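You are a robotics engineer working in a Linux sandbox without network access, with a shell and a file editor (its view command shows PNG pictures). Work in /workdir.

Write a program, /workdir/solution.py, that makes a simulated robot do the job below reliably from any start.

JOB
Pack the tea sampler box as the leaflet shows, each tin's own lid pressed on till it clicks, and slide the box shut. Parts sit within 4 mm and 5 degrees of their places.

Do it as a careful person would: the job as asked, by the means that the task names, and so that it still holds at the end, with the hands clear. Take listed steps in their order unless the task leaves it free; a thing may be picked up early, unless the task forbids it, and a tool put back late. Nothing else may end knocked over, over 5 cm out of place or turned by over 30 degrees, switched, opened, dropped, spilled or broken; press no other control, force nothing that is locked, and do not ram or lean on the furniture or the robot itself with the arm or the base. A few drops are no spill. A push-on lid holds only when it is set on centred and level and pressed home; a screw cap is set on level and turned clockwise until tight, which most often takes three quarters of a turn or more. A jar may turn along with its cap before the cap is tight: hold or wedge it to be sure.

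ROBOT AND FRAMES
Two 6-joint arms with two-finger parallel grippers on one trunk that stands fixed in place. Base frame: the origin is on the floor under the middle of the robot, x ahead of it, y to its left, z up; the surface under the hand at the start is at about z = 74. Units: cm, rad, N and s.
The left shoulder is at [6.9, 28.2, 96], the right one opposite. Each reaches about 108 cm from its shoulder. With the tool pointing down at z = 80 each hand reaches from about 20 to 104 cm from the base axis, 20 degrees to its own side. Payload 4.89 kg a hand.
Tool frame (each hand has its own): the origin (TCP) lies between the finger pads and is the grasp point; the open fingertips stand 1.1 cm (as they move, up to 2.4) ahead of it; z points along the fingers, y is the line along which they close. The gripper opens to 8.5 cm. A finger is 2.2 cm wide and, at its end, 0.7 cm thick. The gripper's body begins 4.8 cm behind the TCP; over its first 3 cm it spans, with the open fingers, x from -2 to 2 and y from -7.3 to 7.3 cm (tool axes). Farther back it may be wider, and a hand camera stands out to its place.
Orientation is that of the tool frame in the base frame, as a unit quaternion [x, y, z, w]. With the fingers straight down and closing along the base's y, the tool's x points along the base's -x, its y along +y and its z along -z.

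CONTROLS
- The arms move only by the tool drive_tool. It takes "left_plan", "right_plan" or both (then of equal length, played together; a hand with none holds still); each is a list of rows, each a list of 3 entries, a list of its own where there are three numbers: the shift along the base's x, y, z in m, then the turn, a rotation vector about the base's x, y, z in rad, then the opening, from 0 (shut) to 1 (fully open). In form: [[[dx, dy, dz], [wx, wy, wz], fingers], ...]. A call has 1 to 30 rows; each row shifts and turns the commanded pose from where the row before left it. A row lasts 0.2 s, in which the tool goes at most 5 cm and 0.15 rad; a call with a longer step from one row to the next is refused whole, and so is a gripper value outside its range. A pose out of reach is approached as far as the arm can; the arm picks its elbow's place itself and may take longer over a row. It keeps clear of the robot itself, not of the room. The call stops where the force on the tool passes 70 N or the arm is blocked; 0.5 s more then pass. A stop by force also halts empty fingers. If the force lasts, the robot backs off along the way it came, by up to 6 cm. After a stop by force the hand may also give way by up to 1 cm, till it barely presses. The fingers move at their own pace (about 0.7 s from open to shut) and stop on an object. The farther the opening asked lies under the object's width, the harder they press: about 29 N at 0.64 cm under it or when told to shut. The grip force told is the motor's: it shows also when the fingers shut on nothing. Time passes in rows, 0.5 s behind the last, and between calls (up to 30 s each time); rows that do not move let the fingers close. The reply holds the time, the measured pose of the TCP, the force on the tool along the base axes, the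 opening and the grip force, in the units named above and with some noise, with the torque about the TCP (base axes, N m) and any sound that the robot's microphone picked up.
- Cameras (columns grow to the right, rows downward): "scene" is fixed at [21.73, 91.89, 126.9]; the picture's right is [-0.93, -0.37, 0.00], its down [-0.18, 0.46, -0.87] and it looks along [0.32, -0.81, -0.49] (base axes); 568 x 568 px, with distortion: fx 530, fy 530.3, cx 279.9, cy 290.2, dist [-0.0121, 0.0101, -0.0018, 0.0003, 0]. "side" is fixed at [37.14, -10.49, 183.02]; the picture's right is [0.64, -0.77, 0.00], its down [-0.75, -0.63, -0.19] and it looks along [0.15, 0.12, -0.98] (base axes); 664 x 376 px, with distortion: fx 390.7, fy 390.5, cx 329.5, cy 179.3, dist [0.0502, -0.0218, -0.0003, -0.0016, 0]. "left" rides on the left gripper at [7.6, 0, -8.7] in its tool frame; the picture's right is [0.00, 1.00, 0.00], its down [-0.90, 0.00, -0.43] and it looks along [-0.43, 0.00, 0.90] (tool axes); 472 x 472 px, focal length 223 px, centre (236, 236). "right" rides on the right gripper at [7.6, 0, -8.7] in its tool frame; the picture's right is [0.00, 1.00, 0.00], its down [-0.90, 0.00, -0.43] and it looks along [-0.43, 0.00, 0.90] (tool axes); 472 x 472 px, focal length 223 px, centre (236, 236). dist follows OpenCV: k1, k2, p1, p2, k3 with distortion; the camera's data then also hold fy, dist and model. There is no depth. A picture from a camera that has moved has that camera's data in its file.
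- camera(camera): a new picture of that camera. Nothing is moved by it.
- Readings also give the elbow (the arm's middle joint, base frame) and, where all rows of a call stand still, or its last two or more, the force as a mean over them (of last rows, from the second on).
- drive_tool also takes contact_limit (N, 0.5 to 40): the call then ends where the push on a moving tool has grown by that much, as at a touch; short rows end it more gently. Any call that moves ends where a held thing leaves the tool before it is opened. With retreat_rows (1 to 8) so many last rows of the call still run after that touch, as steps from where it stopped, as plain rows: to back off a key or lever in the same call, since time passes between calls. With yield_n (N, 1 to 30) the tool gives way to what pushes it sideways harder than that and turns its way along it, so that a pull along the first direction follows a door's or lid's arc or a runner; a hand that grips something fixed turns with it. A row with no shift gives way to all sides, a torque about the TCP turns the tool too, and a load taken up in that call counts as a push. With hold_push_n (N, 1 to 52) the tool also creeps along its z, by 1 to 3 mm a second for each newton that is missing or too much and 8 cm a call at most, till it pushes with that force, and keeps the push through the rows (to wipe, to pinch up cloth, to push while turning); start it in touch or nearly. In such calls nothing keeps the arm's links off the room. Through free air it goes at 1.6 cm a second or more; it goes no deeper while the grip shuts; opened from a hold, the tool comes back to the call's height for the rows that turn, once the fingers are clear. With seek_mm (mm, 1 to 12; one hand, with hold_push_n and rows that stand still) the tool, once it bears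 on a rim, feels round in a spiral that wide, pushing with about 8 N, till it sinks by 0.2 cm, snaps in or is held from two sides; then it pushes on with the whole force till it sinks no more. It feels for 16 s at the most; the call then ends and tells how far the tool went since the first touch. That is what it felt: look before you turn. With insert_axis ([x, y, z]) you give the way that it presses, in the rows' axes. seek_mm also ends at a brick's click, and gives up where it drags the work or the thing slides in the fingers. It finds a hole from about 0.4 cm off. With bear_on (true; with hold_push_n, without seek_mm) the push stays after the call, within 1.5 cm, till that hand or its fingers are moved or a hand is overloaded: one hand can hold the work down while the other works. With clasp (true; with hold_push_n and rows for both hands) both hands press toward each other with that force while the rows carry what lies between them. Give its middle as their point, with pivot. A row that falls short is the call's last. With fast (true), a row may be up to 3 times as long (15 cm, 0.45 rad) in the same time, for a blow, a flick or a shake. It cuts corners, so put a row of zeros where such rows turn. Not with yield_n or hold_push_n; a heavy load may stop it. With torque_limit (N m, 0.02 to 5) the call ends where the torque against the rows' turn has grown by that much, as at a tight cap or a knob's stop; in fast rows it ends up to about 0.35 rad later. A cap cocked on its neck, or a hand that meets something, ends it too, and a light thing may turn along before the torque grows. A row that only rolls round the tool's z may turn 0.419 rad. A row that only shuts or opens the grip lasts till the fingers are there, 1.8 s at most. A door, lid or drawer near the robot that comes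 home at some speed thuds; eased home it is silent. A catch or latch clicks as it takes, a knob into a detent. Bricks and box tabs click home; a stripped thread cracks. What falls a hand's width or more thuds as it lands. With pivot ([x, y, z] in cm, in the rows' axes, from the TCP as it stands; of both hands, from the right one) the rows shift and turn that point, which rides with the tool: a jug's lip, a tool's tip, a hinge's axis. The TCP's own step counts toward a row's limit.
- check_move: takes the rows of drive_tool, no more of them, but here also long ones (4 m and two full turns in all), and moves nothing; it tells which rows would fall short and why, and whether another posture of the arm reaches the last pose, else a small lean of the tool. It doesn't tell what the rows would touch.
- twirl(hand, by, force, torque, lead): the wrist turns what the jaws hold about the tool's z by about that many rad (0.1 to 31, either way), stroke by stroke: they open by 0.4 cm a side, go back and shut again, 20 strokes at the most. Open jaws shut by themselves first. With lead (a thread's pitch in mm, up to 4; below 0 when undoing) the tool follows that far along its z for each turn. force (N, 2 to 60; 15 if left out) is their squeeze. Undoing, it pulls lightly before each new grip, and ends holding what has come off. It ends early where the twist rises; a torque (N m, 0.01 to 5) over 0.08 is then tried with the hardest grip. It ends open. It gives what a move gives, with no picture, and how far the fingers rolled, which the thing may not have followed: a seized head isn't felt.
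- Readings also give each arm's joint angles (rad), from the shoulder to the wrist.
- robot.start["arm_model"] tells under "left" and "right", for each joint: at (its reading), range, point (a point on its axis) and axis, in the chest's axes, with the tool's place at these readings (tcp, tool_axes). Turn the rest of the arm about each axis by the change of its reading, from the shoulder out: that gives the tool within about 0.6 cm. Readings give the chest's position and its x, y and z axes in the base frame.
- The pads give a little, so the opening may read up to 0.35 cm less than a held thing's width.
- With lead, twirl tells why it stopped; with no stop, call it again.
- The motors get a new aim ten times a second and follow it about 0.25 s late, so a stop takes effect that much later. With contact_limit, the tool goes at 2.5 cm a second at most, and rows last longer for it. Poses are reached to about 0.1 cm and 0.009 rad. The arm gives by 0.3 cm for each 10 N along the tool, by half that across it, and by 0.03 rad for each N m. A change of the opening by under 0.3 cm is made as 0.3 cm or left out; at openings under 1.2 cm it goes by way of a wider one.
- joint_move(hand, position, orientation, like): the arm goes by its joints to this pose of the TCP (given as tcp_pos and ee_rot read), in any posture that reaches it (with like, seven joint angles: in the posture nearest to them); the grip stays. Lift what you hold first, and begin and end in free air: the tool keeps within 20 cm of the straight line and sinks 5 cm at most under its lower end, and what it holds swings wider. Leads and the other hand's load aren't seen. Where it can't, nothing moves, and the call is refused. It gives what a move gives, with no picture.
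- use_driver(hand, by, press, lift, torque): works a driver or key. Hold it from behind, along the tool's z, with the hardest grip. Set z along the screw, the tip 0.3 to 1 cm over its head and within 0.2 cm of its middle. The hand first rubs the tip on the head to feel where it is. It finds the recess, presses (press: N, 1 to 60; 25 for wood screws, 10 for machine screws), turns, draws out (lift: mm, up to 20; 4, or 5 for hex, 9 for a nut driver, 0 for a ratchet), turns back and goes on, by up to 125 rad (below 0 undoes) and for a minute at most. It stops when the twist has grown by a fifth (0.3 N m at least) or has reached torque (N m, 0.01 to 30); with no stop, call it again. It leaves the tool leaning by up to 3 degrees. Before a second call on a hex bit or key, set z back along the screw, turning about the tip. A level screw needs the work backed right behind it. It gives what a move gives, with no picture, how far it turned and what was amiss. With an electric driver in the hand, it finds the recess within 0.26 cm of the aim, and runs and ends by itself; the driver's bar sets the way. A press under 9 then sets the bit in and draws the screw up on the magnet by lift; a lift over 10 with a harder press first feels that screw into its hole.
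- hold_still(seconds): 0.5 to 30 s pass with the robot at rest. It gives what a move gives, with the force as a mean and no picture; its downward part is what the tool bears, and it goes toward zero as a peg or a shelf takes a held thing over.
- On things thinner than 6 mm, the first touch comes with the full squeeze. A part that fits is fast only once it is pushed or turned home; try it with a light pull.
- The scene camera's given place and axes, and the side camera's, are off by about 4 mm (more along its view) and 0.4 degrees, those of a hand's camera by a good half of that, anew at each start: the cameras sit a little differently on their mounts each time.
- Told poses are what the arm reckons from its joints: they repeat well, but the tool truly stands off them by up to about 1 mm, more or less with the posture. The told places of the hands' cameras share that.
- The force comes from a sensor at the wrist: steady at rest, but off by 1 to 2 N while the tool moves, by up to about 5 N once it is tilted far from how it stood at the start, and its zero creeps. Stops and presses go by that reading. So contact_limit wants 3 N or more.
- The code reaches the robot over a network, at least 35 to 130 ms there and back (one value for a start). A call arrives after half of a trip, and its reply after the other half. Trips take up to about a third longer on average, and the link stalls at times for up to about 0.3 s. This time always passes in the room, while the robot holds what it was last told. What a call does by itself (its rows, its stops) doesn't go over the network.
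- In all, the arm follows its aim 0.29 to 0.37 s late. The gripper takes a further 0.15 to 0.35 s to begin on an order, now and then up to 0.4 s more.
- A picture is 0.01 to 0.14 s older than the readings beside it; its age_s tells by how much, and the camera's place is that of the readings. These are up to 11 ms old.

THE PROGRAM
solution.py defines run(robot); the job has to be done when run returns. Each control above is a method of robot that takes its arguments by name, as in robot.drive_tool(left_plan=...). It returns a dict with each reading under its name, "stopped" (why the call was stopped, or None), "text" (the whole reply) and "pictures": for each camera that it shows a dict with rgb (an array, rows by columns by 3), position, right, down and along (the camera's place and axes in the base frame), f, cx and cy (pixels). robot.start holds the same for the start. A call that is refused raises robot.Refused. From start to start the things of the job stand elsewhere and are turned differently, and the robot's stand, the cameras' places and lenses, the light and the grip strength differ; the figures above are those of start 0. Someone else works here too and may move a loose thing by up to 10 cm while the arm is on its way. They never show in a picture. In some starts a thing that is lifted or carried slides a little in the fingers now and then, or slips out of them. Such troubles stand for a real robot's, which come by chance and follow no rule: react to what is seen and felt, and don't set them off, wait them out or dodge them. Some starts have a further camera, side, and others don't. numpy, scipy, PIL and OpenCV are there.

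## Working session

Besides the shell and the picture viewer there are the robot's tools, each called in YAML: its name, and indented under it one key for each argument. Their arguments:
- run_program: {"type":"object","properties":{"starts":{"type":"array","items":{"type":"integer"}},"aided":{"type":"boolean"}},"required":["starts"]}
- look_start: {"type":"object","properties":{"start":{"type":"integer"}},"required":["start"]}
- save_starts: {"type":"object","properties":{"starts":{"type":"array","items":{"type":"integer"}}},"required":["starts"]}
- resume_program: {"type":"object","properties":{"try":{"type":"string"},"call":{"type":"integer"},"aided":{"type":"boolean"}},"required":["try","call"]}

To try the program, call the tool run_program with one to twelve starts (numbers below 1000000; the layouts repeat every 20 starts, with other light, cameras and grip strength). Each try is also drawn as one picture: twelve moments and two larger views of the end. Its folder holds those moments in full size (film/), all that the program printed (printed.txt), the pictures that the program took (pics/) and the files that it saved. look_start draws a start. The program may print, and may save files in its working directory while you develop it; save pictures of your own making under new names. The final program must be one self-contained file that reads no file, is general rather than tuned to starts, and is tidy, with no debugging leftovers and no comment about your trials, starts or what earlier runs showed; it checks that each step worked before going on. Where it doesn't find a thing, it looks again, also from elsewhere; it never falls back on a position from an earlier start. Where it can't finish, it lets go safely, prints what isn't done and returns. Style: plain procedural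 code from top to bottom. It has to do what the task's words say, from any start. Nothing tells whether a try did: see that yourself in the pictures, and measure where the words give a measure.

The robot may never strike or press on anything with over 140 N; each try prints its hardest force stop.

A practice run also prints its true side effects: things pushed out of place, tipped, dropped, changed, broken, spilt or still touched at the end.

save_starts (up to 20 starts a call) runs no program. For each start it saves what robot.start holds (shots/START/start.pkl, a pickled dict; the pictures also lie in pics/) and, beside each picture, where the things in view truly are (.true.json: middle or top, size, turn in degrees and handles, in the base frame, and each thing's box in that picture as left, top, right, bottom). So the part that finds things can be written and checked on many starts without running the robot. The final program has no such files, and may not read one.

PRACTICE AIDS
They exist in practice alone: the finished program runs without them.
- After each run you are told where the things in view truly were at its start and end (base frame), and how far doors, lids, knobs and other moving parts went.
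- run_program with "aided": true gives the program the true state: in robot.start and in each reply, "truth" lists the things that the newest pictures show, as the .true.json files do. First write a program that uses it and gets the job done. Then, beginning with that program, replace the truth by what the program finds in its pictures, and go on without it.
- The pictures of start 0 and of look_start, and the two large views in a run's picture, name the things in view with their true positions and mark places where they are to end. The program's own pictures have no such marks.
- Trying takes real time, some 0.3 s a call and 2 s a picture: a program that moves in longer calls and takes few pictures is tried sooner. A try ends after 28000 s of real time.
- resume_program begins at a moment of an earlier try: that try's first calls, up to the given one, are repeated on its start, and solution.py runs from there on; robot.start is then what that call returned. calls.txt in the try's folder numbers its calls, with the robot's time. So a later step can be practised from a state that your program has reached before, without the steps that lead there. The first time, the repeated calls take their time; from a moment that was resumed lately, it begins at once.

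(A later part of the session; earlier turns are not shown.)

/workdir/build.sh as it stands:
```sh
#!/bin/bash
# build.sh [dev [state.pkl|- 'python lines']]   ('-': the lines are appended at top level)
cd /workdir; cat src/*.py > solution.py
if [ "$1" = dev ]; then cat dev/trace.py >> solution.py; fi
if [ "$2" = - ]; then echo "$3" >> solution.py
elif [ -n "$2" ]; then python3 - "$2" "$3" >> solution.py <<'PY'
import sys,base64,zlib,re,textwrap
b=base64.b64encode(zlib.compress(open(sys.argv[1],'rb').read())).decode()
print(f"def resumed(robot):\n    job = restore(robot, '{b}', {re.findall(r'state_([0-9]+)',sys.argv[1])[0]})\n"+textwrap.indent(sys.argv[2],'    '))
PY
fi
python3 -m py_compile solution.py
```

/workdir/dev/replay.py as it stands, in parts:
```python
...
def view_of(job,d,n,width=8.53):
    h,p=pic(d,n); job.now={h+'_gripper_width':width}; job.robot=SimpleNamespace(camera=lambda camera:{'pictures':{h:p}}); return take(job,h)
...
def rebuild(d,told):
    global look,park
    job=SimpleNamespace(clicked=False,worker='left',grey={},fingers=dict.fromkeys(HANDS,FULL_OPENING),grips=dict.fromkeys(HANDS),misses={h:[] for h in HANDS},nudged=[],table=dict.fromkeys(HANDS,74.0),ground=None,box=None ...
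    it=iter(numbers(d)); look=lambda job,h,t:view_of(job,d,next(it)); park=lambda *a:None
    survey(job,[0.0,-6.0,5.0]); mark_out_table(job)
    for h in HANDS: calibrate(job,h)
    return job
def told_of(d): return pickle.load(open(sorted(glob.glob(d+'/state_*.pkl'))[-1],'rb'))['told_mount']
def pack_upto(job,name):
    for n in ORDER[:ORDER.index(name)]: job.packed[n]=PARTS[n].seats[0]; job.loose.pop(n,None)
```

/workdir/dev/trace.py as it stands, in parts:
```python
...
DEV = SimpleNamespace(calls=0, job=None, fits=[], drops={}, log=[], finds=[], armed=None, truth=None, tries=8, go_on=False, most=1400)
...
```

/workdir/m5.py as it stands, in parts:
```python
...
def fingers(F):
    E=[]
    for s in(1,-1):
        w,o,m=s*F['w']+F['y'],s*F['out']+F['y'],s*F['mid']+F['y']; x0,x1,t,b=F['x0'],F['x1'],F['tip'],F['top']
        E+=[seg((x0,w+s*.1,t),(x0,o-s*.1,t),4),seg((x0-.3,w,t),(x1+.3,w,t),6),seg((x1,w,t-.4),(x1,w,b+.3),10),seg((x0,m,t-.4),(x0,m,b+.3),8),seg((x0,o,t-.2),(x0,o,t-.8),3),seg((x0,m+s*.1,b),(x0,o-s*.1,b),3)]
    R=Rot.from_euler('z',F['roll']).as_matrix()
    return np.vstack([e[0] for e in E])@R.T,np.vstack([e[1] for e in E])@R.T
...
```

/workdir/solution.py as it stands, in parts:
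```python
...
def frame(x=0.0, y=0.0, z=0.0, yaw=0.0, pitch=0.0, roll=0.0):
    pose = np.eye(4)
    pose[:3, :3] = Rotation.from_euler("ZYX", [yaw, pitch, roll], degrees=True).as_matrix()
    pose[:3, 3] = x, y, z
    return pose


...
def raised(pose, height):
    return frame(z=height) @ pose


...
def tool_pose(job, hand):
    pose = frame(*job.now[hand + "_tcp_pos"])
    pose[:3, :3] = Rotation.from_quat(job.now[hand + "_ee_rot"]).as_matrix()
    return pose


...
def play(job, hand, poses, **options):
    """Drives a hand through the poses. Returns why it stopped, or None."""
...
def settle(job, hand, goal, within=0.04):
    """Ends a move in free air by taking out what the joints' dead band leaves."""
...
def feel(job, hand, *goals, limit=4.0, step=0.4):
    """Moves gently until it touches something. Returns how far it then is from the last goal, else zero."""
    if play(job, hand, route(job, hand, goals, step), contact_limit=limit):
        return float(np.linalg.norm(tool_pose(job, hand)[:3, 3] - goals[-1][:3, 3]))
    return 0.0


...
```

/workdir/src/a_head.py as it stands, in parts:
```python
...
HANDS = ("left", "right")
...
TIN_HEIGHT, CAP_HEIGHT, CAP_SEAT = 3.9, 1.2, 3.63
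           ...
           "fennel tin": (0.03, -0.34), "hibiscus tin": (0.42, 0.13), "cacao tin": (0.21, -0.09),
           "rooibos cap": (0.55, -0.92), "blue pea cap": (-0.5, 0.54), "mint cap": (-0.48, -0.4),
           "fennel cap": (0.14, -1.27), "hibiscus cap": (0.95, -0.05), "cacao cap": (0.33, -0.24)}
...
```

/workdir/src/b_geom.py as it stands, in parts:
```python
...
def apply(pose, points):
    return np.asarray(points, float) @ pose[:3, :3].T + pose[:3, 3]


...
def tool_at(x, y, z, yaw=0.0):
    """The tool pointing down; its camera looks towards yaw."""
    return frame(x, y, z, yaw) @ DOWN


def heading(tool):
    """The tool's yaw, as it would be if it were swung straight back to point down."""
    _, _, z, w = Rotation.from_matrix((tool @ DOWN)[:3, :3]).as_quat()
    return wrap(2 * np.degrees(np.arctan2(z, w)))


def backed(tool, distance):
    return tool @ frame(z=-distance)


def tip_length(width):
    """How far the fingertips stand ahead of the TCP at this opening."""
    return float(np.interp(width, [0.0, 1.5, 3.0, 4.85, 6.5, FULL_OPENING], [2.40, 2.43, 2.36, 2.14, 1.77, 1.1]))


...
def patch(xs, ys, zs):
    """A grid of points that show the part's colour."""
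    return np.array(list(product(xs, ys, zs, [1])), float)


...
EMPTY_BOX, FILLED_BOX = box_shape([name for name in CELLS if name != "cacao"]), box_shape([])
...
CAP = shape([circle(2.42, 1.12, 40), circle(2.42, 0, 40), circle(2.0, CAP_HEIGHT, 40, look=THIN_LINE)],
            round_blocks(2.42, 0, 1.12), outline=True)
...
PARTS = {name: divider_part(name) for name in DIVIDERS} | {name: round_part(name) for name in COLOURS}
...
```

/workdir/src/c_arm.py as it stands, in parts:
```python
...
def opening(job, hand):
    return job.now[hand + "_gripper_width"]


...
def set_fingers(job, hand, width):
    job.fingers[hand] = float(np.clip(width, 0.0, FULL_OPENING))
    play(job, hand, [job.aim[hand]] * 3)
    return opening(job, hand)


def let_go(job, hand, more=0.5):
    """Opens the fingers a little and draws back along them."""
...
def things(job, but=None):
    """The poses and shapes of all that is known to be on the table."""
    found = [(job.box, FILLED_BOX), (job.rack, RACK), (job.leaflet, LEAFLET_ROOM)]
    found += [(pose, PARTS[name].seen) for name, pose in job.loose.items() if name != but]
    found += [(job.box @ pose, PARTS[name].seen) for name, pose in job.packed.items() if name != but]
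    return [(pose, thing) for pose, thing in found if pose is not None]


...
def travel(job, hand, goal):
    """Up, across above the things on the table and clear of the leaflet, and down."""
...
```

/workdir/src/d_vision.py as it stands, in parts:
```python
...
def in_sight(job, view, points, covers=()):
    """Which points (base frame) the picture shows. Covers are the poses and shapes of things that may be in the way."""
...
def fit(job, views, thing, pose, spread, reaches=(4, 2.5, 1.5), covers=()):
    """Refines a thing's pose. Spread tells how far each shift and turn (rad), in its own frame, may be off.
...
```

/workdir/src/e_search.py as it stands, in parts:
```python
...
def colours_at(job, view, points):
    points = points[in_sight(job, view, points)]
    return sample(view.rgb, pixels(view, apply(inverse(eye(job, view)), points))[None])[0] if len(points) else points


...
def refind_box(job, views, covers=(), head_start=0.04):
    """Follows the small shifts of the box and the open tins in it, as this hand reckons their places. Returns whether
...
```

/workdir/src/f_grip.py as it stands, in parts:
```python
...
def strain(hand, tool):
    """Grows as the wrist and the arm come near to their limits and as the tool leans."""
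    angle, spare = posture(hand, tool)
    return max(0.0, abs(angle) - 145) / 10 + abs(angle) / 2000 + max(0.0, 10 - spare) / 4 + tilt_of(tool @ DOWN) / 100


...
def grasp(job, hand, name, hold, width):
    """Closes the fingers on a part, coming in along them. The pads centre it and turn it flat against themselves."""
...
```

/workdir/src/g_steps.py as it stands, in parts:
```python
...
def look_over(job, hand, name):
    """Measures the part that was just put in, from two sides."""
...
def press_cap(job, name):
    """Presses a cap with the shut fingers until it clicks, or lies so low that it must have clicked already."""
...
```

```bash
cd /workdir; echo "35:" $(cat runs/0[56]*/log.txt | grep -c "lim 35.0") "35 snap:" $(cat runs/0[56]*/log.txt | grep "lim 35.0" | grep -c snap); grep -B3 -A2 "lim 40.0" runs/0[3-6]*/log.txt | cut -c6-150 | tail -60
cat src/*.py > solution.py; cat >> solution.py <<'E'


def run(robot):
    job = SimpleNamespace(robot=robot, now=robot.start, clicked=False, fingers={'left': 0.0}, grips={'left': None})
    hand = 'left'
    job.aim = {hand: tool_pose(job, hand)}
    home = job.aim[hand]
    def tell(w):
        n = job.now
        print(w, tool_pose(job, hand)[:3, 3].round(2), n['left_ft_force'], n['left_torque'], n.get('heard'))
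    def truth():
        for t in robot.camera(camera='left')['truth']:
            if 'rooibos' in t['name']: print({k: v for k, v in t.items() if k in ('name', 'centre', 'tilt', 'yaw')})
    play(job, hand, [raised(home, 1), raised(home, 3), raised(home, 5)]); truth()
    for x, y in ((0, 0), (1, 0), (-1, 0), (0, 1), (0, -1), (0, 0)):
        at = frame(x, y) @ home
        settle(job, hand, raised(at, 1.0))
        feel(job, hand, raised(at, -0.8), step=0.2); tell(('touch', x, y))
        feel(job, hand, raised(at, -2.1), limit=35.0, step=0.2); tell('press')
        play(job, hand, [raised(at, 0.4), raised(at, 0.8)])
        if job.clicked: break
    play(job, hand, [raised(home, 3), raised(home, 5)]); truth()
E
```

```text
35: 329 35 snap: 329
```

resume_program:
  try: "071_start136"
  call: 316
  aided: true

```text
start 136: the program ran to its end; ended at 534 s after 41 calls; force stops 0; side effects: none; picture: runs/074_start136/film.png
truly, at the start (base frame, cm): sampler box middle [60.1, 3.7, 77.1], turned -90.0 degrees; long divider middle [52.2, -22.7, 76.4], turned -81.0 degrees; short divider middle [40.4, -24.5, 76.4], turned -81.0 degrees; short divider middle [44.3, -23.9, 76.4], turned -81.0 degrees; short divider middle [48.3, -23.2, 76.4], turned -81.0 degrees; rooibos tin middle [62.7, 34.6, 75.9], turned -51.0 degrees; mint tin middle [77.1, 34.2, 75.9], turned -53.0 degrees; hibiscus tin middle [76.4, 43.9, 75.9], turned -64.0 degrees; blue pea tin middle [53.5, 44.6, 75.9], turned -91.0 degrees; fennel tin middle [57.9, 52.5, 75.9], turned -119.0 degrees; cacao tin middle [62.7, 26.2, 75.9], turned -73.0 degrees; caddy scoop middle [63.6, -20.6, 74.9], turned 113.0 degrees; sliding lid middle [42.0, 5.0, 74.9], turned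 -90.0 degrees; rooibos lid middle [49.2, 51.3, 74.6], turned 175.0 degrees; mint lid middle [41.3, 23.2, 74.6], turned -6.0 degrees; hibiscus lid middle [40.4, 40.8, 74.6], turned -160.0 degrees
truly, at the end (base frame, cm): sampler box middle [60.1, 3.7, 77.1], turned -90.0 degrees; long divider middle [60.1, 5.4, 76.4], turned -90.0 degrees; short divider middle [60.1, -2.5, 76.4], turned 0.0 degrees; short divider middle [60.1, 3.2, 76.4], turned 0.0 degrees; short divider middle [60.1, 9.0, 76.4], turned 0.0 degrees; rooibos tin middle [63.3, 11.6, 76.5], turned -7.0 degrees; mint tin middle [63.0, 6.0, 76.5], turned -53.0 degrees; hibiscus tin middle [62.9, 0.3, 76.5], turned -63.0 degrees; blue pea tin middle [57.3, 11.8, 76.5], turned -134.0 degrees; fennel tin middle [57.3, 6.1, 76.5], turned -117.0 degrees; cacao tin middle [57.2, 0.3, 76.5], turned -73.0 degrees; caddy scoop middle [63.6, -20.6, 74.9], turned 113.0 degrees; sliding lid middle [42.0, 5.0, 74.9], turned -90.0 degrees; rooibos lid middle [63.3, 11.6, 78.4], turned -140.0 degrees; mint lid middle [41.3, 23.2, 74.6], turned -6.0 degrees; hibiscus lid middle [40.4, 40.8, 74.6], turned -160.0 degrees
{'name': 'rooibos tin', 'centre': [63.0, 11.8, 76.5], 'yaw': -7.0, 'tilt': 0}
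{'name': 'rooibos lid', 'centre': [63.0, 11.8, 78.4], 'yaw': -140.0, 'tilt': 0}
('touch', 0, 0) [63.04 11.74 81.4 ] [0.1, -0.2, -0.2] [0.03, 0.0, 0.0] None
press [63.16 11.75 81.39] [0.2, 0.1, 2.3] [0.04, -0.17, 0.0] None
('touch', 1, 0) [64.03 11.72 81.4 ] [-0.5, -0.3, -0.2] [0.02, -0.11, 0.01] None
press [64.18 11.71 81.36] [0.4, -1.1, 3.6] [-0.01, -0.08, 0.0] None
('touch', -1, 0) [62.04 11.78 81.39] [-0.3, 0.3, -0.4] [-0.03, -0.08, 0.03] None
press [62.16 11.76 81.36] [0.5, 0.5, 1.8] [0.01, -0.05, 0.0] None
('touch', 0, 1) [63.   12.74 81.39] [-0.2, 0.1, -0.8] [-0.02, -0.05, 0.02] None
press [63.11 12.71 81.37] [0.3, -0.4, 2.7] [-0.11, -0.1, 0.01] None
('touch', 0, -1) [62.96 10.76 81.38] [-0.7, -0.3, -0.6] [0.04, -0.12, 0.02] None
press [63.14 10.72 81.36] [0.7, -0.2, 2.5] [0.07, -0.11, 0.01] None
('touch', 0, 0) [63.03 11.73 81.4 ] [-0.4, -0.3, -0.1] [0.02, -0.07, 0.01] None
press [63.08 11.7  81.38] [-0.9, 0.0, 4.5] [0.0, -0.11, -0.01] None
{'name': 'rooibos tin', 'centre': [63.3, 11.6, 76.5], 'yaw': -7.0, 'tilt': 0}
{'name': 'rooibos lid', 'centre': [63.3, 11.6, 78.4], 'yaw': -140.0, 'tilt': 0}
```

```bash
cd /workdir; cat src/*.py > solution.py; cat >> solution.py <<'E'


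def run(robot):
    job = SimpleNamespace(robot=robot, now=robot.start, clicked=False, fingers={'left': 0.0}, grips={'left': None})
    hand = 'left'
    job.aim = {hand: tool_pose(job, hand)}
    home = job.aim[hand]
    def tell(w):
        n = job.now
        print(w, tool_pose(job, hand)[:3, 3].round(2), n['left_ft_force'], n['left_torque'], n.get('heard'))
    def truth():
        print([(t['centre'], t['yaw'], t['tilt']) for t in robot.camera(camera='left')['truth'] if 'rooibos' in t['name']])
    def press():
        play(job, hand, [raised(home, 0.4), raised(home, 0.8)])
        feel(job, hand, raised(home, -0.8), step=0.2)
        feel(job, hand, raised(home, -2.1), limit=35.0, step=0.2); tell('   press')
    for force in (2, 6, 30):
        for x, y, w in ((-1, 0, 0), (1, 0, 0), (0, 1, 0), (0, -1, 0), (0, 0, 1), (0, 0, -1)):
            job.now = robot.drive_tool(left_plan=[[[0.0005 * x, 0.0005 * y, 0], [0, 0, 0.05 * w], 0]] * 6, hold_push_n=force); tell((force, x, y, w))
            if job.now.get('heard'): return
            job.aim[hand] = home = tool_pose(job, hand)
            if force < 10: press()
            if job.clicked: return truth()
    truth()
E
```

```text
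(no output)
```

resume_program:
  try: "071_start136"
  call: 316
  aided: true

```text
start 136: the program ran to its end; ended at 578 s after 55 calls; force stops 0; side effects: tin rooibos lid is still touched; picture: runs/075_start136/film.png
truly, at the start (base frame, cm): sampler box middle [60.1, 3.7, 77.1], turned -90.0 degrees; long divider middle [52.2, -22.7, 76.4], turned -81.0 degrees; short divider middle [40.4, -24.5, 76.4], turned -81.0 degrees; short divider middle [44.3, -23.9, 76.4], turned -81.0 degrees; short divider middle [48.3, -23.2, 76.4], turned -81.0 degrees; rooibos tin middle [62.7, 34.6, 75.9], turned -51.0 degrees; mint tin middle [77.1, 34.2, 75.9], turned -53.0 degrees; hibiscus tin middle [76.4, 43.9, 75.9], turned -64.0 degrees; blue pea tin middle [53.5, 44.6, 75.9], turned -91.0 degrees; fennel tin middle [57.9, 52.5, 75.9], turned -119.0 degrees; cacao tin middle [62.7, 26.2, 75.9], turned -73.0 degrees; caddy scoop middle [63.6, -20.6, 74.9], turned 113.0 degrees; sliding lid middle [42.0, 5.0, 74.9], turned -90.0 degrees; rooibos lid middle [49.2, 51.3, 74.6], turned 175.0 degrees; mint lid middle [41.3, 23.2, 74.6], turned -6.0 degrees; hibiscus lid middle [40.4, 40.8, 74.6], turned -160.0 degrees
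truly, at the end (base frame, cm): sampler box middle [60.1, 3.7, 77.1], turned -90.0 degrees; long divider middle [60.1, 5.4, 76.4], turned -90.0 degrees; short divider middle [60.1, -2.6, 76.4], turned 0.0 degrees; short divider middle [60.1, 3.2, 76.4], turned 0.0 degrees; short divider middle [60.1, 9.0, 76.4], turned 0.0 degrees; rooibos tin middle [63.3, 11.6, 76.5], turned -7.0 degrees; mint tin middle [63.0, 6.0, 76.5], turned -53.0 degrees; hibiscus tin middle [62.9, 0.3, 76.5], turned -63.0 degrees; blue pea tin middle [57.3, 11.8, 76.5], turned -134.0 degrees; fennel tin middle [57.3, 6.1, 76.5], turned -117.0 degrees; cacao tin middle [57.2, 0.3, 76.5], turned -73.0 degrees; caddy scoop middle [63.6, -20.6, 74.9], turned 113.0 degrees; sliding lid middle [42.0, 5.0, 74.9], turned -90.0 degrees; rooibos lid middle [63.3, 11.6, 78.3], turned -143.0 degrees; mint lid middle [41.3, 23.2, 74.6], turned -6.0 degrees; hibiscus lid middle [40.4, 40.8, 74.6], turned -160.0 degrees
(2, -1, 0, 0) [62.63 11.8  81.38] [0.7, 0.0, 1.7] [-0.02, -0.09, 0.02] None
   press [62.68 11.77 81.37] [-0.6, -0.4, 3.6] [0.07, -0.06, 0.01] None
(2, 1, 0, 0) [62.89 11.75 81.39] [-1.5, -0.7, 2.3] [0.06, -0.1, 0.01] None
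   press [62.99 11.78 81.37] [-0.7, -0.8, 3.9] [0.07, -0.09, 0.03] None
(2, 0, 1, 0) [62.87 12.05 81.41] [0.3, -1.7, 1.7] [0.06, -0.03, 0.01] None
   press [62.94 12.05 81.37] [-0.3, -0.2, 2.7] [0.01, -0.12, 0.01] None
(2, 0, -1, 0) [62.9  11.79 81.37] [-0.5, 1.0, 1.6] [-0.03, -0.21, 0.03] None
   press [62.99 11.73 81.36] [-0.7, -0.3, 3.5] [0.08, -0.12, 0.02] None
(2, 0, 0, 1) [62.87 11.73 81.38] [-0.5, 0.3, 1.2] [-0.07, -0.08, 0.02] None
   press [62.97 11.75 81.38] [0.1, 0.0, 2.6] [0.05, -0.15, 0.02] None
(2, 0, 0, -1) [62.87 11.8  81.39] [-0.5, -1.2, 1.6] [0.01, -0.18, 0.01] None
   press [62.96 11.75 81.39] [-0.3, -0.5, 2.5] [0.05, -0.15, 0.01] None
(6, -1, 0, 0) [62.64 11.75 81.38] [1.3, -0.5, 5.5] [-0.01, -0.28, 0.01] None
   press [62.62 11.78 81.36] [-0.9, 0.0, 2.9] [0.03, -0.1, 0.01] None
(6, 1, 0, 0) [62.83 11.77 81.35] [-4.5, -0.5, 5.7] [-0.02, -0.2, 0.01] None
   press [62.87 11.76 81.37] [-0.8, 0.1, 2.7] [-0.03, -0.06, 0.01] None
(6, 0, 1, 0) [62.85 12.02 81.35] [-0.3, -2.9, 5.7] [-0.04, -0.08, 0.01] None
   press [62.88 12.06 81.37] [-1.0, 0.0, 3.6] [-0.05, -0.13, 0.0] None
(6, 0, -1, 0) [62.9  11.84 81.36] [0.3, 2.6, 5.4] [0.06, -0.1, 0.02] None
   press [62.89 11.79 81.36] [-1.0, 0.3, 3.3] [-0.03, -0.17, 0.01] None
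(6, 0, 0, 1) [62.88 11.77 81.35] [-0.1, -1.5, 5.2] [0.01, -0.1, 0.0] None
   press [62.92 11.76 81.35] [-0.5, -0.1, 3.5] [0.0, -0.08, 0.01] None
(6, 0, 0, -1) [62.91 11.76 81.34] [-2.1, 0.9, 6.5] [-0.06, -0.1, 0.03] None
   press [62.9  11.8  81.37] [-0.9, -0.1, 3.8] [0.03, -0.12, 0.02] None
(30, -1, 0, 0) [62.86 11.76 81.31] [0.6, 2.9, 29.8] [0.08, -0.18, 0.03] None
(30, 1, 0, 0) [62.91 11.75 81.3 ] [-8.2, 3.4, 30.3] [0.03, 0.0, 0.02] None
(30, 0, 1, 0) [62.91 11.81 81.31] [-4.3, -4.3, 28.4] [-0.14, 0.02, -0.05] None
(30, 0, -1, 0) [62.91 11.77 81.3 ] [-6.3, 4.1, 29.3] [0.07, -0.03, 0.06] None
(30, 0, 0, 1) [63.01 11.69 81.29] [-4.0, 1.8, 29.7] [0.05, -0.06, -0.07] None
(30, 0, 0, -1) [63.04 11.72 81.3 ] [-2.3, 0.0, 29.6] [0.08, -0.07, 0.07] None
[([63.3, 11.6, 76.5], -7.0, 0), ([63.3, 11.6, 78.3], -143.0, 0)]
```

```bash
cd /workdir; cat src/*.py > solution.py; cat >> solution.py <<'E'


def run(robot):
    job = SimpleNamespace(robot=robot, now=robot.start, clicked=False, fingers={'left': 0.0}, grips={'left': None})
    hand = 'left'
    job.aim = {hand: tool_pose(job, hand)}
    home = job.aim[hand]
    print('\n'.join(l for l in robot.start['text'].split('\n') if not l.startswith(('right', 'chest', 'left_el', 'left_jo'))), robot.start.get('heard'))
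    def tell(w):
        n = job.now
        print(w, tool_pose(job, hand)[:3, 3].round(2), n['left_ft_force'], n['left_torque'], n.get('heard'))
    def truth():
        print([(t['centre'], t['yaw'], t['tilt']) for t in robot.camera(camera='left')['truth'] if 'rooibos' in t['name']])
    def press():
        play(job, hand, [raised(home, 0.4), raised(home, 0.8)])
        feel(job, hand, raised(home, -0.8), step=0.2)
        feel(job, hand, raised(home, -2.1), limit=35.0, step=0.2); tell('   press')
    play(job, hand, [raised(home, 2), raised(home, 4)]); job.now = robot.hold_still(seconds=3); truth()
    feel(job, hand, raised(home, 1), step=0.5); press()
E
```

```text
(no output)
```

resume_program:
  try: "071_start136"
  call: 313
  aided: true

```text
start 136: the program ran to its end; ended at 487 s after 7 calls; force stops 0; side effects: tin rooibos lid is still touched; picture: runs/076_start136/film.png
truly, at the start (base frame, cm): sampler box middle [60.1, 3.7, 77.1], turned -90.0 degrees; long divider middle [52.2, -22.7, 76.4], turned -81.0 degrees; short divider middle [40.4, -24.5, 76.4], turned -81.0 degrees; short divider middle [44.3, -23.9, 76.4], turned -81.0 degrees; short divider middle [48.3, -23.2, 76.4], turned -81.0 degrees; rooibos tin middle [62.7, 34.6, 75.9], turned -51.0 degrees; mint tin middle [77.1, 34.2, 75.9], turned -53.0 degrees; hibiscus tin middle [76.4, 43.9, 75.9], turned -64.0 degrees; blue pea tin middle [53.5, 44.6, 75.9], turned -91.0 degrees; fennel tin middle [57.9, 52.5, 75.9], turned -119.0 degrees; cacao tin middle [62.7, 26.2, 75.9], turned -73.0 degrees; caddy scoop middle [63.6, -20.6, 74.9], turned 113.0 degrees; sliding lid middle [42.0, 5.0, 74.9], turned -90.0 degrees; rooibos lid middle [49.2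, 51.3, 74.6], turned 175.0 degrees; mint lid middle [41.3, 23.2, 74.6], turned -6.0 degrees; hibiscus lid middle [40.4, 40.8, 74.6], turned -160.0 degrees
truly, at the end (base frame, cm): sampler box middle [60.1, 3.7, 77.1], turned -90.0 degrees; long divider middle [60.0, 5.4, 76.4], turned -90.0 degrees; short divider middle [60.1, -2.5, 76.4], turned 0.0 degrees; short divider middle [60.1, 3.2, 76.4], turned 0.0 degrees; short divider middle [60.0, 9.1, 76.4], turned 0.0 degrees; rooibos tin middle [63.0, 11.8, 76.5], turned -7.0 degrees; mint tin middle [63.0, 6.0, 76.5], turned -53.0 degrees; hibiscus tin middle [62.9, 0.3, 76.5], turned -63.0 degrees; blue pea tin middle [57.3, 11.8, 76.5], turned -134.0 degrees; fennel tin middle [57.2, 6.1, 76.5], turned -117.0 degrees; cacao tin middle [57.2, 0.3, 76.5], turned -73.0 degrees; caddy scoop middle [63.6, -20.6, 74.9], turned 113.0 degrees; sliding lid middle [42.0, 5.0, 74.9], turned -90.0 degrees; rooibos lid middle [62.9, 11.8, 78.4], turned -140.0 degrees; mint lid middle [41.3, 23.2, 74.6], turned -6.0 degrees; hibiscus lid middle [40.4, 40.8, 74.6], turned -160.0 degrees
clock: 475.1
left_tcp_pos: [62.97, 11.74, 81.39]
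left_ee_rot: [0.314, 0.949, 0.001, 0.002]
left_ft_force: [-0.3, -0.1, 3.1]
left_torque: [0.02, -0.06, 0.01]
left_gripper_width: 0.0
left_grip_force: 28.1
left joints allow a turn about the tool's z of: [2.618, -3.316]
stopped in row 10 (left hand): the force on the tool changed by as much as was asked; the commanded pose now lies on the row's line, as far along as the tool got None
[([62.9, 11.8, 76.5], -7.0, 0), ([62.9, 11.8, 78.4], -140.0, 0)]
   press [62.98 11.75 81.37] [-0.4, 0.3, 4.3] [-0.03, -0.05, 0.0] None
```

```bash
cd /workdir; d=runs/071_start133; awk '{print $1,$2,$4}' $d/calls.txt | sed -n 395,600p | tr '\n' ';' | sed 's/drive_tool/d/g;s/camera/C/g;s/\.[0-9] / /g' | cut -c1-2500; echo;  ls $d/pics/*.png | sed 's/.*\///' | sort -n | awk -F_ '$1>=440 && $1<=700' | tr '\n' ' ' | sed 's/.png//g;s/_left/l/g;s/_right/r/g'
```

```text
395 620 d;396 623 d;397 625 d;398 628 d;399 628 C;400 631 d;401 632 d;402 633 d;403 634 d;404 636 d;405 638 d;406 644 d;407 645 d;408 645 C;409 646 d;410 647 d;411 648 d;412 650 d;413 652 d;414 653 d;415 654 d;416 655 d;417 657 d;418 658 d;419 659 d;420 659 C;421 662 d;422 663 d;423 663 C;424 666 d;425 667 d;426 669 d;427 672 d;428 673 d;429 675 d;430 678 d;431 679 d;432 681 d;433 683 d;434 686 d;435 687 d;436 687 C;437 689 d;438 690 d;439 690 C;440 692 d;441 693 d;442 693 C;443 694 d;444 695 d;445 695 C;446 697 d;447 700 d;448 701 d;449 701 C;450 703 d;451 704 d;452 704 C;453 706 d;454 707 d;455 707 C;456 709 d;457 710 d;458 710 C;459 718 d;460 723 d;461 724 d;462 724 C;463 726 d;464 727 d;465 727 C;466 730 d;467 730 d;468 731 C;469 733 d;470 734 d;471 734 C;472 736 d;473 737 d;474 737 C;475 739 d;476 740 d;477 740 C;478 742 d;479 743 d;480 743 C;481 745 d;482 746 d;483 746 C;484 774 d;485 774 check_move;486 774 check_move;487 778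 d;488 781 d;489 782 d;490 783 d;491 784 d;492 785 d;493 787 d;494 790 d;495 792 d;496 794 d;497 795 d;498 795 C;499 797 d;500 798 d;501 798 C;502 800 d;503 801 d;504 801 C;505 803 d;506 804 d;507 804 C;508 805 d;509 809 d;510 810 d;511 810 C;512 811 d;513 812 d;514 812 C;515 814 d;516 815 d;517 815 C;518 817 d;519 818 d;520 818 C;521 826 d;522 831 d;523 832 d;524 832 C;525 834 d;526 835 d;527 835 C;528 837 d;529 838 d;530 838 C;531 841 d;532 841 d;533 842 C;534 844 d;535 845 d;536 845 C;537 847 d;538 848 d;539 848 C;540 850 d;541 851 d;542 851 C;543 853 d;544 854 d;545 854 C;546 880 d;547 884 d;548 885 d;549 885 C;550 887 d;551 888 d;552 888 C;553 890 d;554 891 d;555 891 C;556 893 d;557 894 d;558 894 C;559 897 d;560 898 d;561 898 C;562 900 d;563 901 d;564 901 C;565 903 d;566 904 d;567 904 C;568 906 d;569 907 d;570 907 C;571 930 d;572 932 d;573 934 d;574 937 d;575 939 d;576 944 d;577 947 d;578 947 C;579 950 d;580 951 d;581 951 C;582 953 d;583 953 d;584 954 C;585 956 d;586 956 d;587 957 C;588 958 d;589 959 d;590 959 C;591 961 d;592 964 d;593 965 d;594 965 C;595 967 d;596 968 d;597 968 C;598 970 d;599 971 d;600 971 C;

446l 455l 468l 471l 485l 488l 491l 494l 498r 501r 504r 507r 512l 515l 518l 521l 524l 527l 530l 533l 549l 552l 555l 558l 562r 565r 569r 572r 576l 579l 582l 585l 588l 591l 594l 597l 602r 605r 608r 611r 614r 617r 620r 623r 632l 635l 638l 641l 644l 648r 651r 654r 657r 662l 665l 668l 671l 674l 677l 680l 683l 686l 693l 
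```

```bash
cd /workdir; cat dev/off.py | head -20; ./build.sh; cat > /tmp/rb.py <<'E'
exec(open('/workdir/dev/replay.py').read())
d='runs/071_start136'
job=rebuild(d,told_of('runs/068_start230'))
pack_upto(job,'rooibos cap')
name='rooibos cap'
views=[view_of(job,d,n,5.2) for n in (346,349)]
job.loose[name]=job.box@PARTS[name].seats[0]
print(refind_box(job,views,[(job.loose[name],CAP)]))
pose,s=fit(job,views,CAP,job.box@PARTS[name].seats[0],[.3,.3,.1,.01,.01,0],covers=[(job.box,FILLED_BOX)])
print(s,pose[:3,3],job.table,job.box[:3,3]); job.loose[name]=pose
job.worker='left'
st={k:v for k,v in vars(job).items() if k not in('robot','now')}; st['aim']=None
pickle.dump(st,open(d+'/state_316.pkl','wb'))
vs=[view_of(job,d,n) for n in (391,394,397,400,403,406,409,412)]
known=things(job,name)
grid = apply(pose, patch(*[np.linspace(-0.9, 0.9, 13)] * 2, [CAP_HEIGHT])[:, :3])
tops = [np.log(colours_at(job, view, grid) + 10).reshape(13, 13, 3) for view in vs if in_sight(job, view, grid, [(pose, CAP), *known]).all()]
top=np.mean(tops,0); print(len(tops),(top - cv2.GaussianBlur(top, (0, 0), 2.0)).std((0, 1)))
E
python3 /tmp/rb.py
```

```text
# offline helpers: load the sources and turn saved pictures into views
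import glob,pickle,json,sys,os
exec(''.join(open(f).read() for f in sorted(glob.glob('/workdir/src/*.py'))))
def blank_job():
    return SimpleNamespace(mount={},told_mount={},table={h:74. for h in HANDS},now={},box=None,leaflet=None,rack=None,lost=set(ORDER),packed={},grey={})
def pkl_view(job,f):
    p,r,t=pickle.load(open(f,'rb')); h='left' if '_left' in f else 'right'
    job.now=r
    if h not in job.mount:
        job.told_mount[h]=inverse(tool_pose(job,h))@camera_pose(p); job.mount[h]=job.told_mount[h].copy()
    job.robot=SimpleNamespace(camera=lambda camera:{'pictures':{h:p}})
    v=take(job,h); v.truth=t; return v
def tpose(t,z=74.): return frame(t['centre'][0],t['centre'][1],z,t['yaw'])
def draw(job,view,items,scale=2,crop=None,gam=0.7):
    im=(255*(np.clip(view.rgb[:,:,::-1],0,255)/255)**gam).astype(np.uint8); x0,y0,x1,y1=crop or (0,0,472,400)
    im=cv2.resize(im[y0:y1,x0:x1],None,fx=scale,fy=scale,interpolation=cv2.INTER_CUBIC)
    for k,(th,pose) in enumerate(items):
        e=edges_in_sight(job,view,th,pose)
        for a in (pixels(view,apply(inverse(eye(job,view))@pose,e[:,:3]))-[x0,y0]+.5)*scale-.5:
            cv2.circle(im,(int(a[0]*4),int(a[1]*4)),3,[(0,255,0),(255,0,255),(255,255,0),(0,0,255)][k%4],-1,cv2.LINE_AA,2)
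True
0.6502732240437158 [62.895 11.838 77.673] {'left': np.float64(73.98606945170627), 'right': np.float64(74.01880343967319)} [60.059  3.744 73.986]
8 [0.047 0.047 0.039]
```

```bash
cd /workdir; cat > /tmp/exp.py <<'E'
job.aim = {h: tool_pose(job, h) for h in HANDS}; job.fingers['left'] = 0.0; job.fingers['right'] = opening(job, 'right'); DEV.most = 520
name, hand = 'rooibos cap', 'left'
def truth(w):
    print(w, [(t['centre'], t['yaw'], t['tilt']) for t in job.robot.camera(camera='left')['truth'] if 'rooibos' in t['name']])
def press():
    try: press_cap(job, name); print('CLICKED', job.clicked); return True
    except Trouble as e: print(e)
play(job, hand, [raised(job.aim[hand], 2), raised(job.aim[hand], 4)])
part = PARTS[name]
for lift in (0.0, 0.3, 1.3):
    look_over(job, hand, name)
    pose = job.box @ part.seats[0]; pose[:3, 3] = job.loose[name][:3, 3]; pose[2, 3] = job.table[hand] + 3.8
    hold = min(part.holds[:2], key=lambda h: strain(hand, pose @ h)); hold = raised(hold, 0.1)
    job.loose[name] = pose; job.fingers[hand] = 5.2
    travel(job, hand, backed(pose @ hold, 5.0))
    grip = grasp(job, hand, name, hold, part.width)
    here = job.aim[hand]
    if lift:
        print('lift', feel(job, hand, raised(here, lift), limit=15.0, step=0.1), job.now['left_ft_force']); truth('lifted')
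        print('down', feel(job, hand, raised(here, 0.1), limit=4.0, step=0.1))
    let_go(job, hand, 0.36); truth(lift)
    if press(): break
E
./build.sh dev runs/071_start136/state_316.pkl "$(cat /tmp/exp.py)"
```

```text
(no output)
```

resume_program:
  try: "071_start136"
  call: 316
  aided: true

```text
start 136: the program ran to its end; ended at 534 s after 39 calls; force stops 0; side effects: none; picture: runs/077_start136/film.png
truly, at the start (base frame, cm): sampler box middle [60.1, 3.7, 77.1], turned -90.0 degrees; long divider middle [52.2, -22.7, 76.4], turned -81.0 degrees; short divider middle [40.4, -24.5, 76.4], turned -81.0 degrees; short divider middle [44.3, -23.9, 76.4], turned -81.0 degrees; short divider middle [48.3, -23.2, 76.4], turned -81.0 degrees; rooibos tin middle [62.7, 34.6, 75.9], turned -51.0 degrees; mint tin middle [77.1, 34.2, 75.9], turned -53.0 degrees; hibiscus tin middle [76.4, 43.9, 75.9], turned -64.0 degrees; blue pea tin middle [53.5, 44.6, 75.9], turned -91.0 degrees; fennel tin middle [57.9, 52.5, 75.9], turned -119.0 degrees; cacao tin middle [62.7, 26.2, 75.9], turned -73.0 degrees; caddy scoop middle [63.6, -20.6, 74.9], turned 113.0 degrees; sliding lid middle [42.0, 5.0, 74.9], turned -90.0 degrees; rooibos lid middle [49.2, 51.3, 74.6], turned 175.0 degrees; mint lid middle [41.3, 23.2, 74.6], turned -6.0 degrees; hibiscus lid middle [40.4, 40.8, 74.6], turned -160.0 degrees
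truly, at the end (base frame, cm): sampler box middle [60.1, 3.8, 77.1], turned -90.0 degrees; long divider middle [60.0, 5.5, 76.4], turned -90.0 degrees; short divider middle [60.1, -2.5, 76.4], turned 0.0 degrees; short divider middle [60.1, 3.3, 76.4], turned 0.0 degrees; short divider middle [60.0, 9.1, 76.4], turned 0.0 degrees; rooibos tin middle [63.1, 11.8, 76.5], turned -7.0 degrees; mint tin middle [63.0, 6.1, 76.5], turned -53.0 degrees; hibiscus tin middle [62.9, 0.4, 76.5], turned -63.0 degrees; blue pea tin middle [57.2, 11.9, 76.5], turned -134.0 degrees; fennel tin middle [57.2, 6.2, 76.5], turned -117.0 degrees; cacao tin middle [57.2, 0.4, 76.5], turned -73.0 degrees; caddy scoop middle [63.6, -20.6, 74.9], turned 113.0 degrees; sliding lid middle [42.0, 5.0, 74.9], turned -90.0 degrees; rooibos lid middle [63.0, 11.8, 78.4], turned -140.0 degrees; mint lid middle [41.3, 23.2, 74.6], turned -6.0 degrees; hibiscus lid middle [40.4, 40.8, 74.6], turned -160.0 degrees
0.0 [([62.9, 11.9, 76.5], -7.0, 0), ([62.9, 11.8, 78.4], -140.0, 0)]
the rooibos cap does not click on
globals() else _run)(robot)
    ~~~~~~~~~~~~~~~~~~~~~~~~~~~~~~~~~~~~~~~~~~~~~^^^^^^^
  File "solution.py", line 2126, in resumed
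    grip = grasp(job, hand, name, hold, part.width)
  File "solution.py", line 1333, in grasp
    raise Trouble(f"the fingers missed the {name}")
<run_path>.Trouble: the fingers missed the rooibos cap

calls 355 clock 534.0
off:
```

```bash
cd /workdir; cut -c1-160 runs/077_start136/log.txt | grep -v TRUE
```

```text
  #323 refind_box FILLED_BOX 0.94 [ 0.03 -0.    0.    0.    0.   -0.02]
  #323 refind_box TIN 0.00 [0. 0. 0. 0. 0. 0.]
  #323 refind_box TIN 0.74 [-0.    0.01  0.    0.    0.   -0.  ]
  #323 refind_box TIN 0.86 [-0.02  0.03  0.    0.    0.   -0.  ]
  #323 refind_box TIN 0.84 [-0.    0.01  0.    0.    0.   -0.  ]
  #323 refind_box TIN 0.80 [-0.02  0.03  0.    0.    0.   -0.  ]
  #323 refind_box TIN 0.75 [-0.02  0.04  0.    0.    0.   -0.  ]
  #323 look_over CAP 0.60 [ 0.06  0.13  0.13  0.11 -0.55  0.  ]
  #325 l lim 6.0 box[-7.55  2.2   8.38] F[-0.9 -0.3 -0.9] w5.15  
  #328 l lim 5.0 box[-7.6   2.26  6.41] F[-0.2 -0.2 -0.9] w5.15  
  #329 l fingers 4.05 -> 4.77 grip 29.7
  #335 l lim 4.0 box[-8.17  2.76  7.43] F[-0.3 -0.2 -0.1] w0.0 row 8 (left hand): TOUCH 
  #336 l lim 35.0 box[-8.14  2.85  7.37] F[-1.1  0.   3.7] w0.0 row 10 (left hand): TOUCH 
  #338 l lim 4.0 box[-8.14  2.78  7.41] F[-0.3  0.4 -0.1] w0.0 row 7 (left hand): TOUCH 
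  #339 l lim 40.0 box[-8.15  2.88  7.37] F[0.4 0.3 2.4] w0.0 row 10 (left hand): TOUCH 
  #341 l lim 4.0 box[-8.18  2.73  7.4 ] F[-0.2 -0.1 -0.7] w0.0 row 7 (left hand): TOUCH 
  #342 TROUBLE in press_cap: the rooibos cap does not click on
  #348 refind_box FILLED_BOX 0.96 [-0.05 -0.01  0.    0.    0.    0.05]
  #348 refind_box TIN 0.00 [ 0.  0.  0.  0.  0. -0.]
  #348 refind_box TIN 0.75 [-0.01  0.01  0.    0.    0.    0.  ]
  #348 refind_box TIN 0.93 [-0.01  0.    0.    0.    0.    0.  ]
  #348 refind_box TIN 0.88 [-0.01  0.02  0.    0.    0.    0.  ]
  #348 refind_box TIN 1.00 [-0.02  0.03  0.    0.    0.    0.  ]
  #348 refind_box TIN 0.75 [-0.02  0.03  0.    0.    0.    0.  ]
  #348 look_over CAP 0.65 [ 0.02  0.22  0.05  0.17 -0.6  -0.  ]
  #350 l lim 6.0 box[-7.52  2.37  8.5 ] F[ 0.  -0.5 -1.3] w5.24  
  #354 l lim 5.0 box[-7.54  2.41  7.22] F[-0.8 -0.6 -1.9] w5.24 row 5 (left hand): TOUCH 
```

```bash
cd /workdir; sed -i 's/for lift in (0.0, 0.3, 1.3):/for lift in (0.25, 0.5, 1.3):/; s/    look_over(job, hand, name)/    pass/; s/pose\[:3, 3\] = job.loose\[name\]\[:3, 3\]; //' /tmp/exp.py; ./build.sh dev runs/071_start136/state_316.pkl "$(cat /tmp/exp.py)"
```

```text
(no output)
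```

resume_program:
  try: "071_start136"
  call: 316
  aided: true

```text
start 136: the program ran to its end; ended at 587 s after 69 calls; force stops 0; side effects: none; picture: runs/078_start136/film.png
truly, at the start (base frame, cm): sampler box middle [60.1, 3.7, 77.1], turned -90.0 degrees; long divider middle [52.2, -22.7, 76.4], turned -81.0 degrees; short divider middle [40.4, -24.5, 76.4], turned -81.0 degrees; short divider middle [44.3, -23.9, 76.4], turned -81.0 degrees; short divider middle [48.3, -23.2, 76.4], turned -81.0 degrees; rooibos tin middle [62.7, 34.6, 75.9], turned -51.0 degrees; mint tin middle [77.1, 34.2, 75.9], turned -53.0 degrees; hibiscus tin middle [76.4, 43.9, 75.9], turned -64.0 degrees; blue pea tin middle [53.5, 44.6, 75.9], turned -91.0 degrees; fennel tin middle [57.9, 52.5, 75.9], turned -119.0 degrees; cacao tin middle [62.7, 26.2, 75.9], turned -73.0 degrees; caddy scoop middle [63.6, -20.6, 74.9], turned 113.0 degrees; sliding lid middle [42.0, 5.0, 74.9], turned -90.0 degrees; rooibos lid middle [49.2, 51.3, 74.6], turned 175.0 degrees; mint lid middle [41.3, 23.2, 74.6], turned -6.0 degrees; hibiscus lid middle [40.4, 40.8, 74.6], turned -160.0 degrees
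truly, at the end (base frame, cm): sampler box middle [60.1, 3.8, 77.1], turned -90.0 degrees; long divider middle [60.1, 5.5, 76.4], turned -90.0 degrees; short divider middle [60.1, -2.5, 76.4], turned 0.0 degrees; short divider middle [60.1, 3.3, 76.4], turned 0.0 degrees; short divider middle [60.0, 9.1, 76.4], turned 0.0 degrees; rooibos tin middle [63.1, 11.9, 76.5], turned -7.0 degrees; mint tin middle [63.0, 6.1, 76.5], turned -53.0 degrees; hibiscus tin middle [62.9, 0.4, 76.5], turned -63.0 degrees; blue pea tin middle [57.3, 11.9, 76.5], turned -134.0 degrees; fennel tin middle [57.2, 6.2, 76.5], turned -117.0 degrees; cacao tin middle [57.2, 0.4, 76.5], turned -73.0 degrees; caddy scoop middle [63.6, -20.6, 74.9], turned 113.0 degrees; sliding lid middle [42.0, 5.0, 74.9], turned -90.0 degrees; rooibos lid middle [63.1, 11.9, 78.4], turned -140.0 degrees; mint lid middle [41.3, 23.2, 74.6], turned -6.0 degrees; hibiscus lid middle [40.4, 40.8, 74.6], turned -160.0 degrees
lift 0.0 [-1.2, 0.2, -2.2]
lifted [([62.9, 11.9, 76.7], -7.0, 0), ([62.9, 11.9, 78.6], -140.0, 0)]
down 0.0
0.25 [([62.9, 11.9, 76.5], -7.0, 0), ([62.9, 11.9, 78.4], -140.0, 0)]
the rooibos cap does not click on
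lift 0.0 [-0.3, -0.3, -2.4]
lifted [([63.0, 11.9, 77.0], -7.0, 1), ([63.0, 11.9, 78.9], -140.0, 1)]
down 0.0
0.5 [([62.9, 12.0, 76.5], -7.0, 0), ([62.9, 12.0, 78.4], -140.0, 0)]
the rooibos cap does not click on
lift 0.0 [-0.2, 0.3, -2.0]
lifted [([63.0, 12.0, 77.7], -7.0, 0), ([63.0, 11.9, 79.6], -140.0, 0)]
down 0.0
1.3 [([63.0, 11.9, 76.5], -7.0, 0), ([63.0, 11.9, 78.4], -140.0, 0)]
the rooibos cap does not click on
calls 385 clock 587.1
```

```bash
cd /workdir; cat > /tmp/exp.py <<'E'
job.aim = {h: tool_pose(job, h) for h in HANDS}; job.fingers['left'] = 5.2; job.fingers['right'] = opening(job, 'right'); DEV.most = 520
name, hand = 'rooibos cap', 'left'
def truth(w):
    print(w, [(t['centre'], t['yaw'], t['tilt']) for t in job.robot.camera(camera='left')['truth'] if 'rooibos' in t['name']])
part = PARTS[name]
pose = job.box @ part.seats[0]; pose[2, 3] = job.table[hand] + 3.8
hold = min(part.holds[:2], key=lambda h: strain(hand, pose @ h)); hold = raised(hold, 0.1)
job.loose[name] = pose
travel(job, hand, backed(pose @ hold, 5.0))
grip = grasp(job, hand, name, hold, part.width)
here = job.aim[hand]
feel(job, hand, raised(here, 0.4), limit=15.0, step=0.1); truth('lifted')
feel(job, hand, raised(here, 0.1), limit=4.0, step=0.1)
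let_go(job, hand, 0.36); truth('down')
home = tool_at(*pose[:2, 3], job.table[hand] + CAP_SEAT + CAP_HEIGHT + tip_length(0), heading(job.aim[hand]))
set_fingers(job, hand, 0.0); travel(job, hand, raised(home, 1.6)); feel(job, hand, raised(home, -0.5), step=0.25)
for k in range(14):
    play(job, hand, [raised(job.aim[hand], -0.1)])
    print((tool_pose(job, hand) - home)[:3, 3].round(2), job.now['left_ft_force'], job.now.get('heard'))
play(job, hand, [raised(home, 0), raised(home, 2), raised(home, 4)]); truth('end')
E
cp runs/071_start136/state_316.pkl runs/071_start136/state_309.pkl; ./build.sh dev runs/071_start136/state_309.pkl "$(cat /tmp/exp.py)"
```

```text
(no output)
```

resume_program:
  try: "071_start136"
  call: 309
  aided: true

```text
start 136: the program ran to its end; ended at 501 s after 30 calls; force stops 0; side effects: none; picture: runs/079_start136/film.png
truly, at the start (base frame, cm): sampler box middle [60.1, 3.7, 77.1], turned -90.0 degrees; long divider middle [52.2, -22.7, 76.4], turned -81.0 degrees; short divider middle [40.4, -24.5, 76.4], turned -81.0 degrees; short divider middle [44.3, -23.9, 76.4], turned -81.0 degrees; short divider middle [48.3, -23.2, 76.4], turned -81.0 degrees; rooibos tin middle [62.7, 34.6, 75.9], turned -51.0 degrees; mint tin middle [77.1, 34.2, 75.9], turned -53.0 degrees; hibiscus tin middle [76.4, 43.9, 75.9], turned -64.0 degrees; blue pea tin middle [53.5, 44.6, 75.9], turned -91.0 degrees; fennel tin middle [57.9, 52.5, 75.9], turned -119.0 degrees; cacao tin middle [62.7, 26.2, 75.9], turned -73.0 degrees; caddy scoop middle [63.6, -20.6, 74.9], turned 113.0 degrees; sliding lid middle [42.0, 5.0, 74.9], turned -90.0 degrees; rooibos lid middle [49.2, 51.3, 74.6], turned 175.0 degrees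; mint lid middle [41.3, 23.2, 74.6], turned -6.0 degrees; hibiscus lid middle [40.4, 40.8, 74.6], turned -160.0 degrees
truly, at the end (base frame, cm): sampler box middle [60.1, 3.7, 77.1], turned -90.0 degrees; long divider middle [60.0, 5.4, 76.4], turned -90.0 degrees; short divider middle [60.1, -2.5, 76.4], turned 0.0 degrees; short divider middle [60.1, 3.2, 76.4], turned 0.0 degrees; short divider middle [60.0, 9.1, 76.4], turned 0.0 degrees; rooibos tin middle [63.0, 11.8, 76.5], turned -7.0 degrees; mint tin middle [63.0, 6.0, 76.5], turned -53.0 degrees; hibiscus tin middle [62.9, 0.3, 76.5], turned -63.0 degrees; blue pea tin middle [57.3, 11.8, 76.5], turned -134.0 degrees; fennel tin middle [57.2, 6.1, 76.5], turned -117.0 degrees; cacao tin middle [57.2, 0.3, 76.5], turned -73.0 degrees; caddy scoop middle [63.6, -20.6, 74.9], turned 113.0 degrees; sliding lid middle [42.0, 5.0, 74.9], turned -90.0 degrees; rooibos lid middle [63.0, 11.8, 78.2], turned -140.0 degrees; mint lid middle [41.3, 23.2, 74.6], turned -6.0 degrees; hibiscus lid middle [40.4, 40.8, 74.6], turned -160.0 degrees
lifted [([62.9, 11.8, 76.5], -7.0, 0), ([62.8, 11.8, 78.7], -140.0, 0)]
down [([62.9, 11.8, 76.5], -7.0, 0), ([62.8, 11.8, 78.4], -140.0, 0)]
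[-0.01  0.01  0.16] [-0.9, 0.4, 1.5] None
[-0.01 -0.    0.15] [-1.2, 0.3, 3.4] None
[ 0.01 -0.    0.14] [-1.6, 0.5, 5.7] None
[ 0.03 -0.01  0.12] [-1.7, 1.2, 8.0] None
[ 0.05 -0.    0.11] [-1.3, -0.3, 9.7] None
[0.06 0.01 0.11] [-1.3, -0.1, 9.9] None
[ 0.05 -0.    0.1 ] [-0.4, 0.7, 12.2] None
[0.07 0.01 0.09] [-1.9, -0.3, 14.3] None
[ 0.08 -0.01  0.08] [-1.1, 1.0, 16.2] None
[ 0.07 -0.    0.  ] [-1.5, 1.3, 16.7] snap
[ 0.07 -0.01  0.  ] [-1.8, 1.2, 18.9] None
[ 0.09 -0.02 -0.01] [-2.0, 1.7, 20.8] None
[ 0.1  -0.04 -0.01] [-2.4, 1.6, 23.3] None
[ 0.12 -0.05 -0.02] [-3.2, 2.1, 25.4] None
end [([63.0, 11.8, 76.5], -7.0, 0), ([63.0, 11.8, 78.2], -140.0, 0)]
calls 339 clock 501.3
```

```bash
cd /workdir; echo "snaps in touches:"; grep -h "lim 4.0.*snap" runs/*/log.txt | cut -c1-120 | tail; cat > /tmp/exp.py <<'E'
job.aim = {h: tool_pose(job, h) for h in HANDS}; job.fingers['left'] = 0.0; DEV.most = 520
print(robot.start.get('heard'), robot.start['left_tcp_pos'], robot.start['left_ft_force'], robot.start['stopped'])
name, hand = 'rooibos cap', 'left'
def truth(w):
    print(w, [(t['centre'], t['yaw'], t['tilt']) for t in job.robot.camera(camera='left')['truth'] if 'rooibos' in t['name']])
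part = PARTS[name]
play(job, hand, [raised(job.aim[hand], 2), raised(job.aim[hand], 4)])
pose = job.box @ part.seats[0]; pose[2, 3] = job.table[hand] + 3.8
hold = min(part.holds[:2], key=lambda h: strain(hand, pose @ h)); hold = raised(hold, 0.1)
job.loose[name] = pose; job.fingers[hand] = 5.2
travel(job, hand, backed(pose @ hold, 5.0))
grip = grasp(job, hand, name, hold, part.width)
here = job.aim[hand]
feel(job, hand, raised(here, 0.4), limit=15.0, step=0.1); truth('lifted')
feel(job, hand, raised(here, 0.1), limit=4.0, step=0.1)
let_go(job, hand, 0.36); truth('down')
E
cp runs/071_start136/state_316.pkl runs/071_start136/state_312.pkl; ./build.sh dev runs/071_start136/state_312.pkl "$(cat /tmp/exp.py)"
```

```text
snaps in touches:
```

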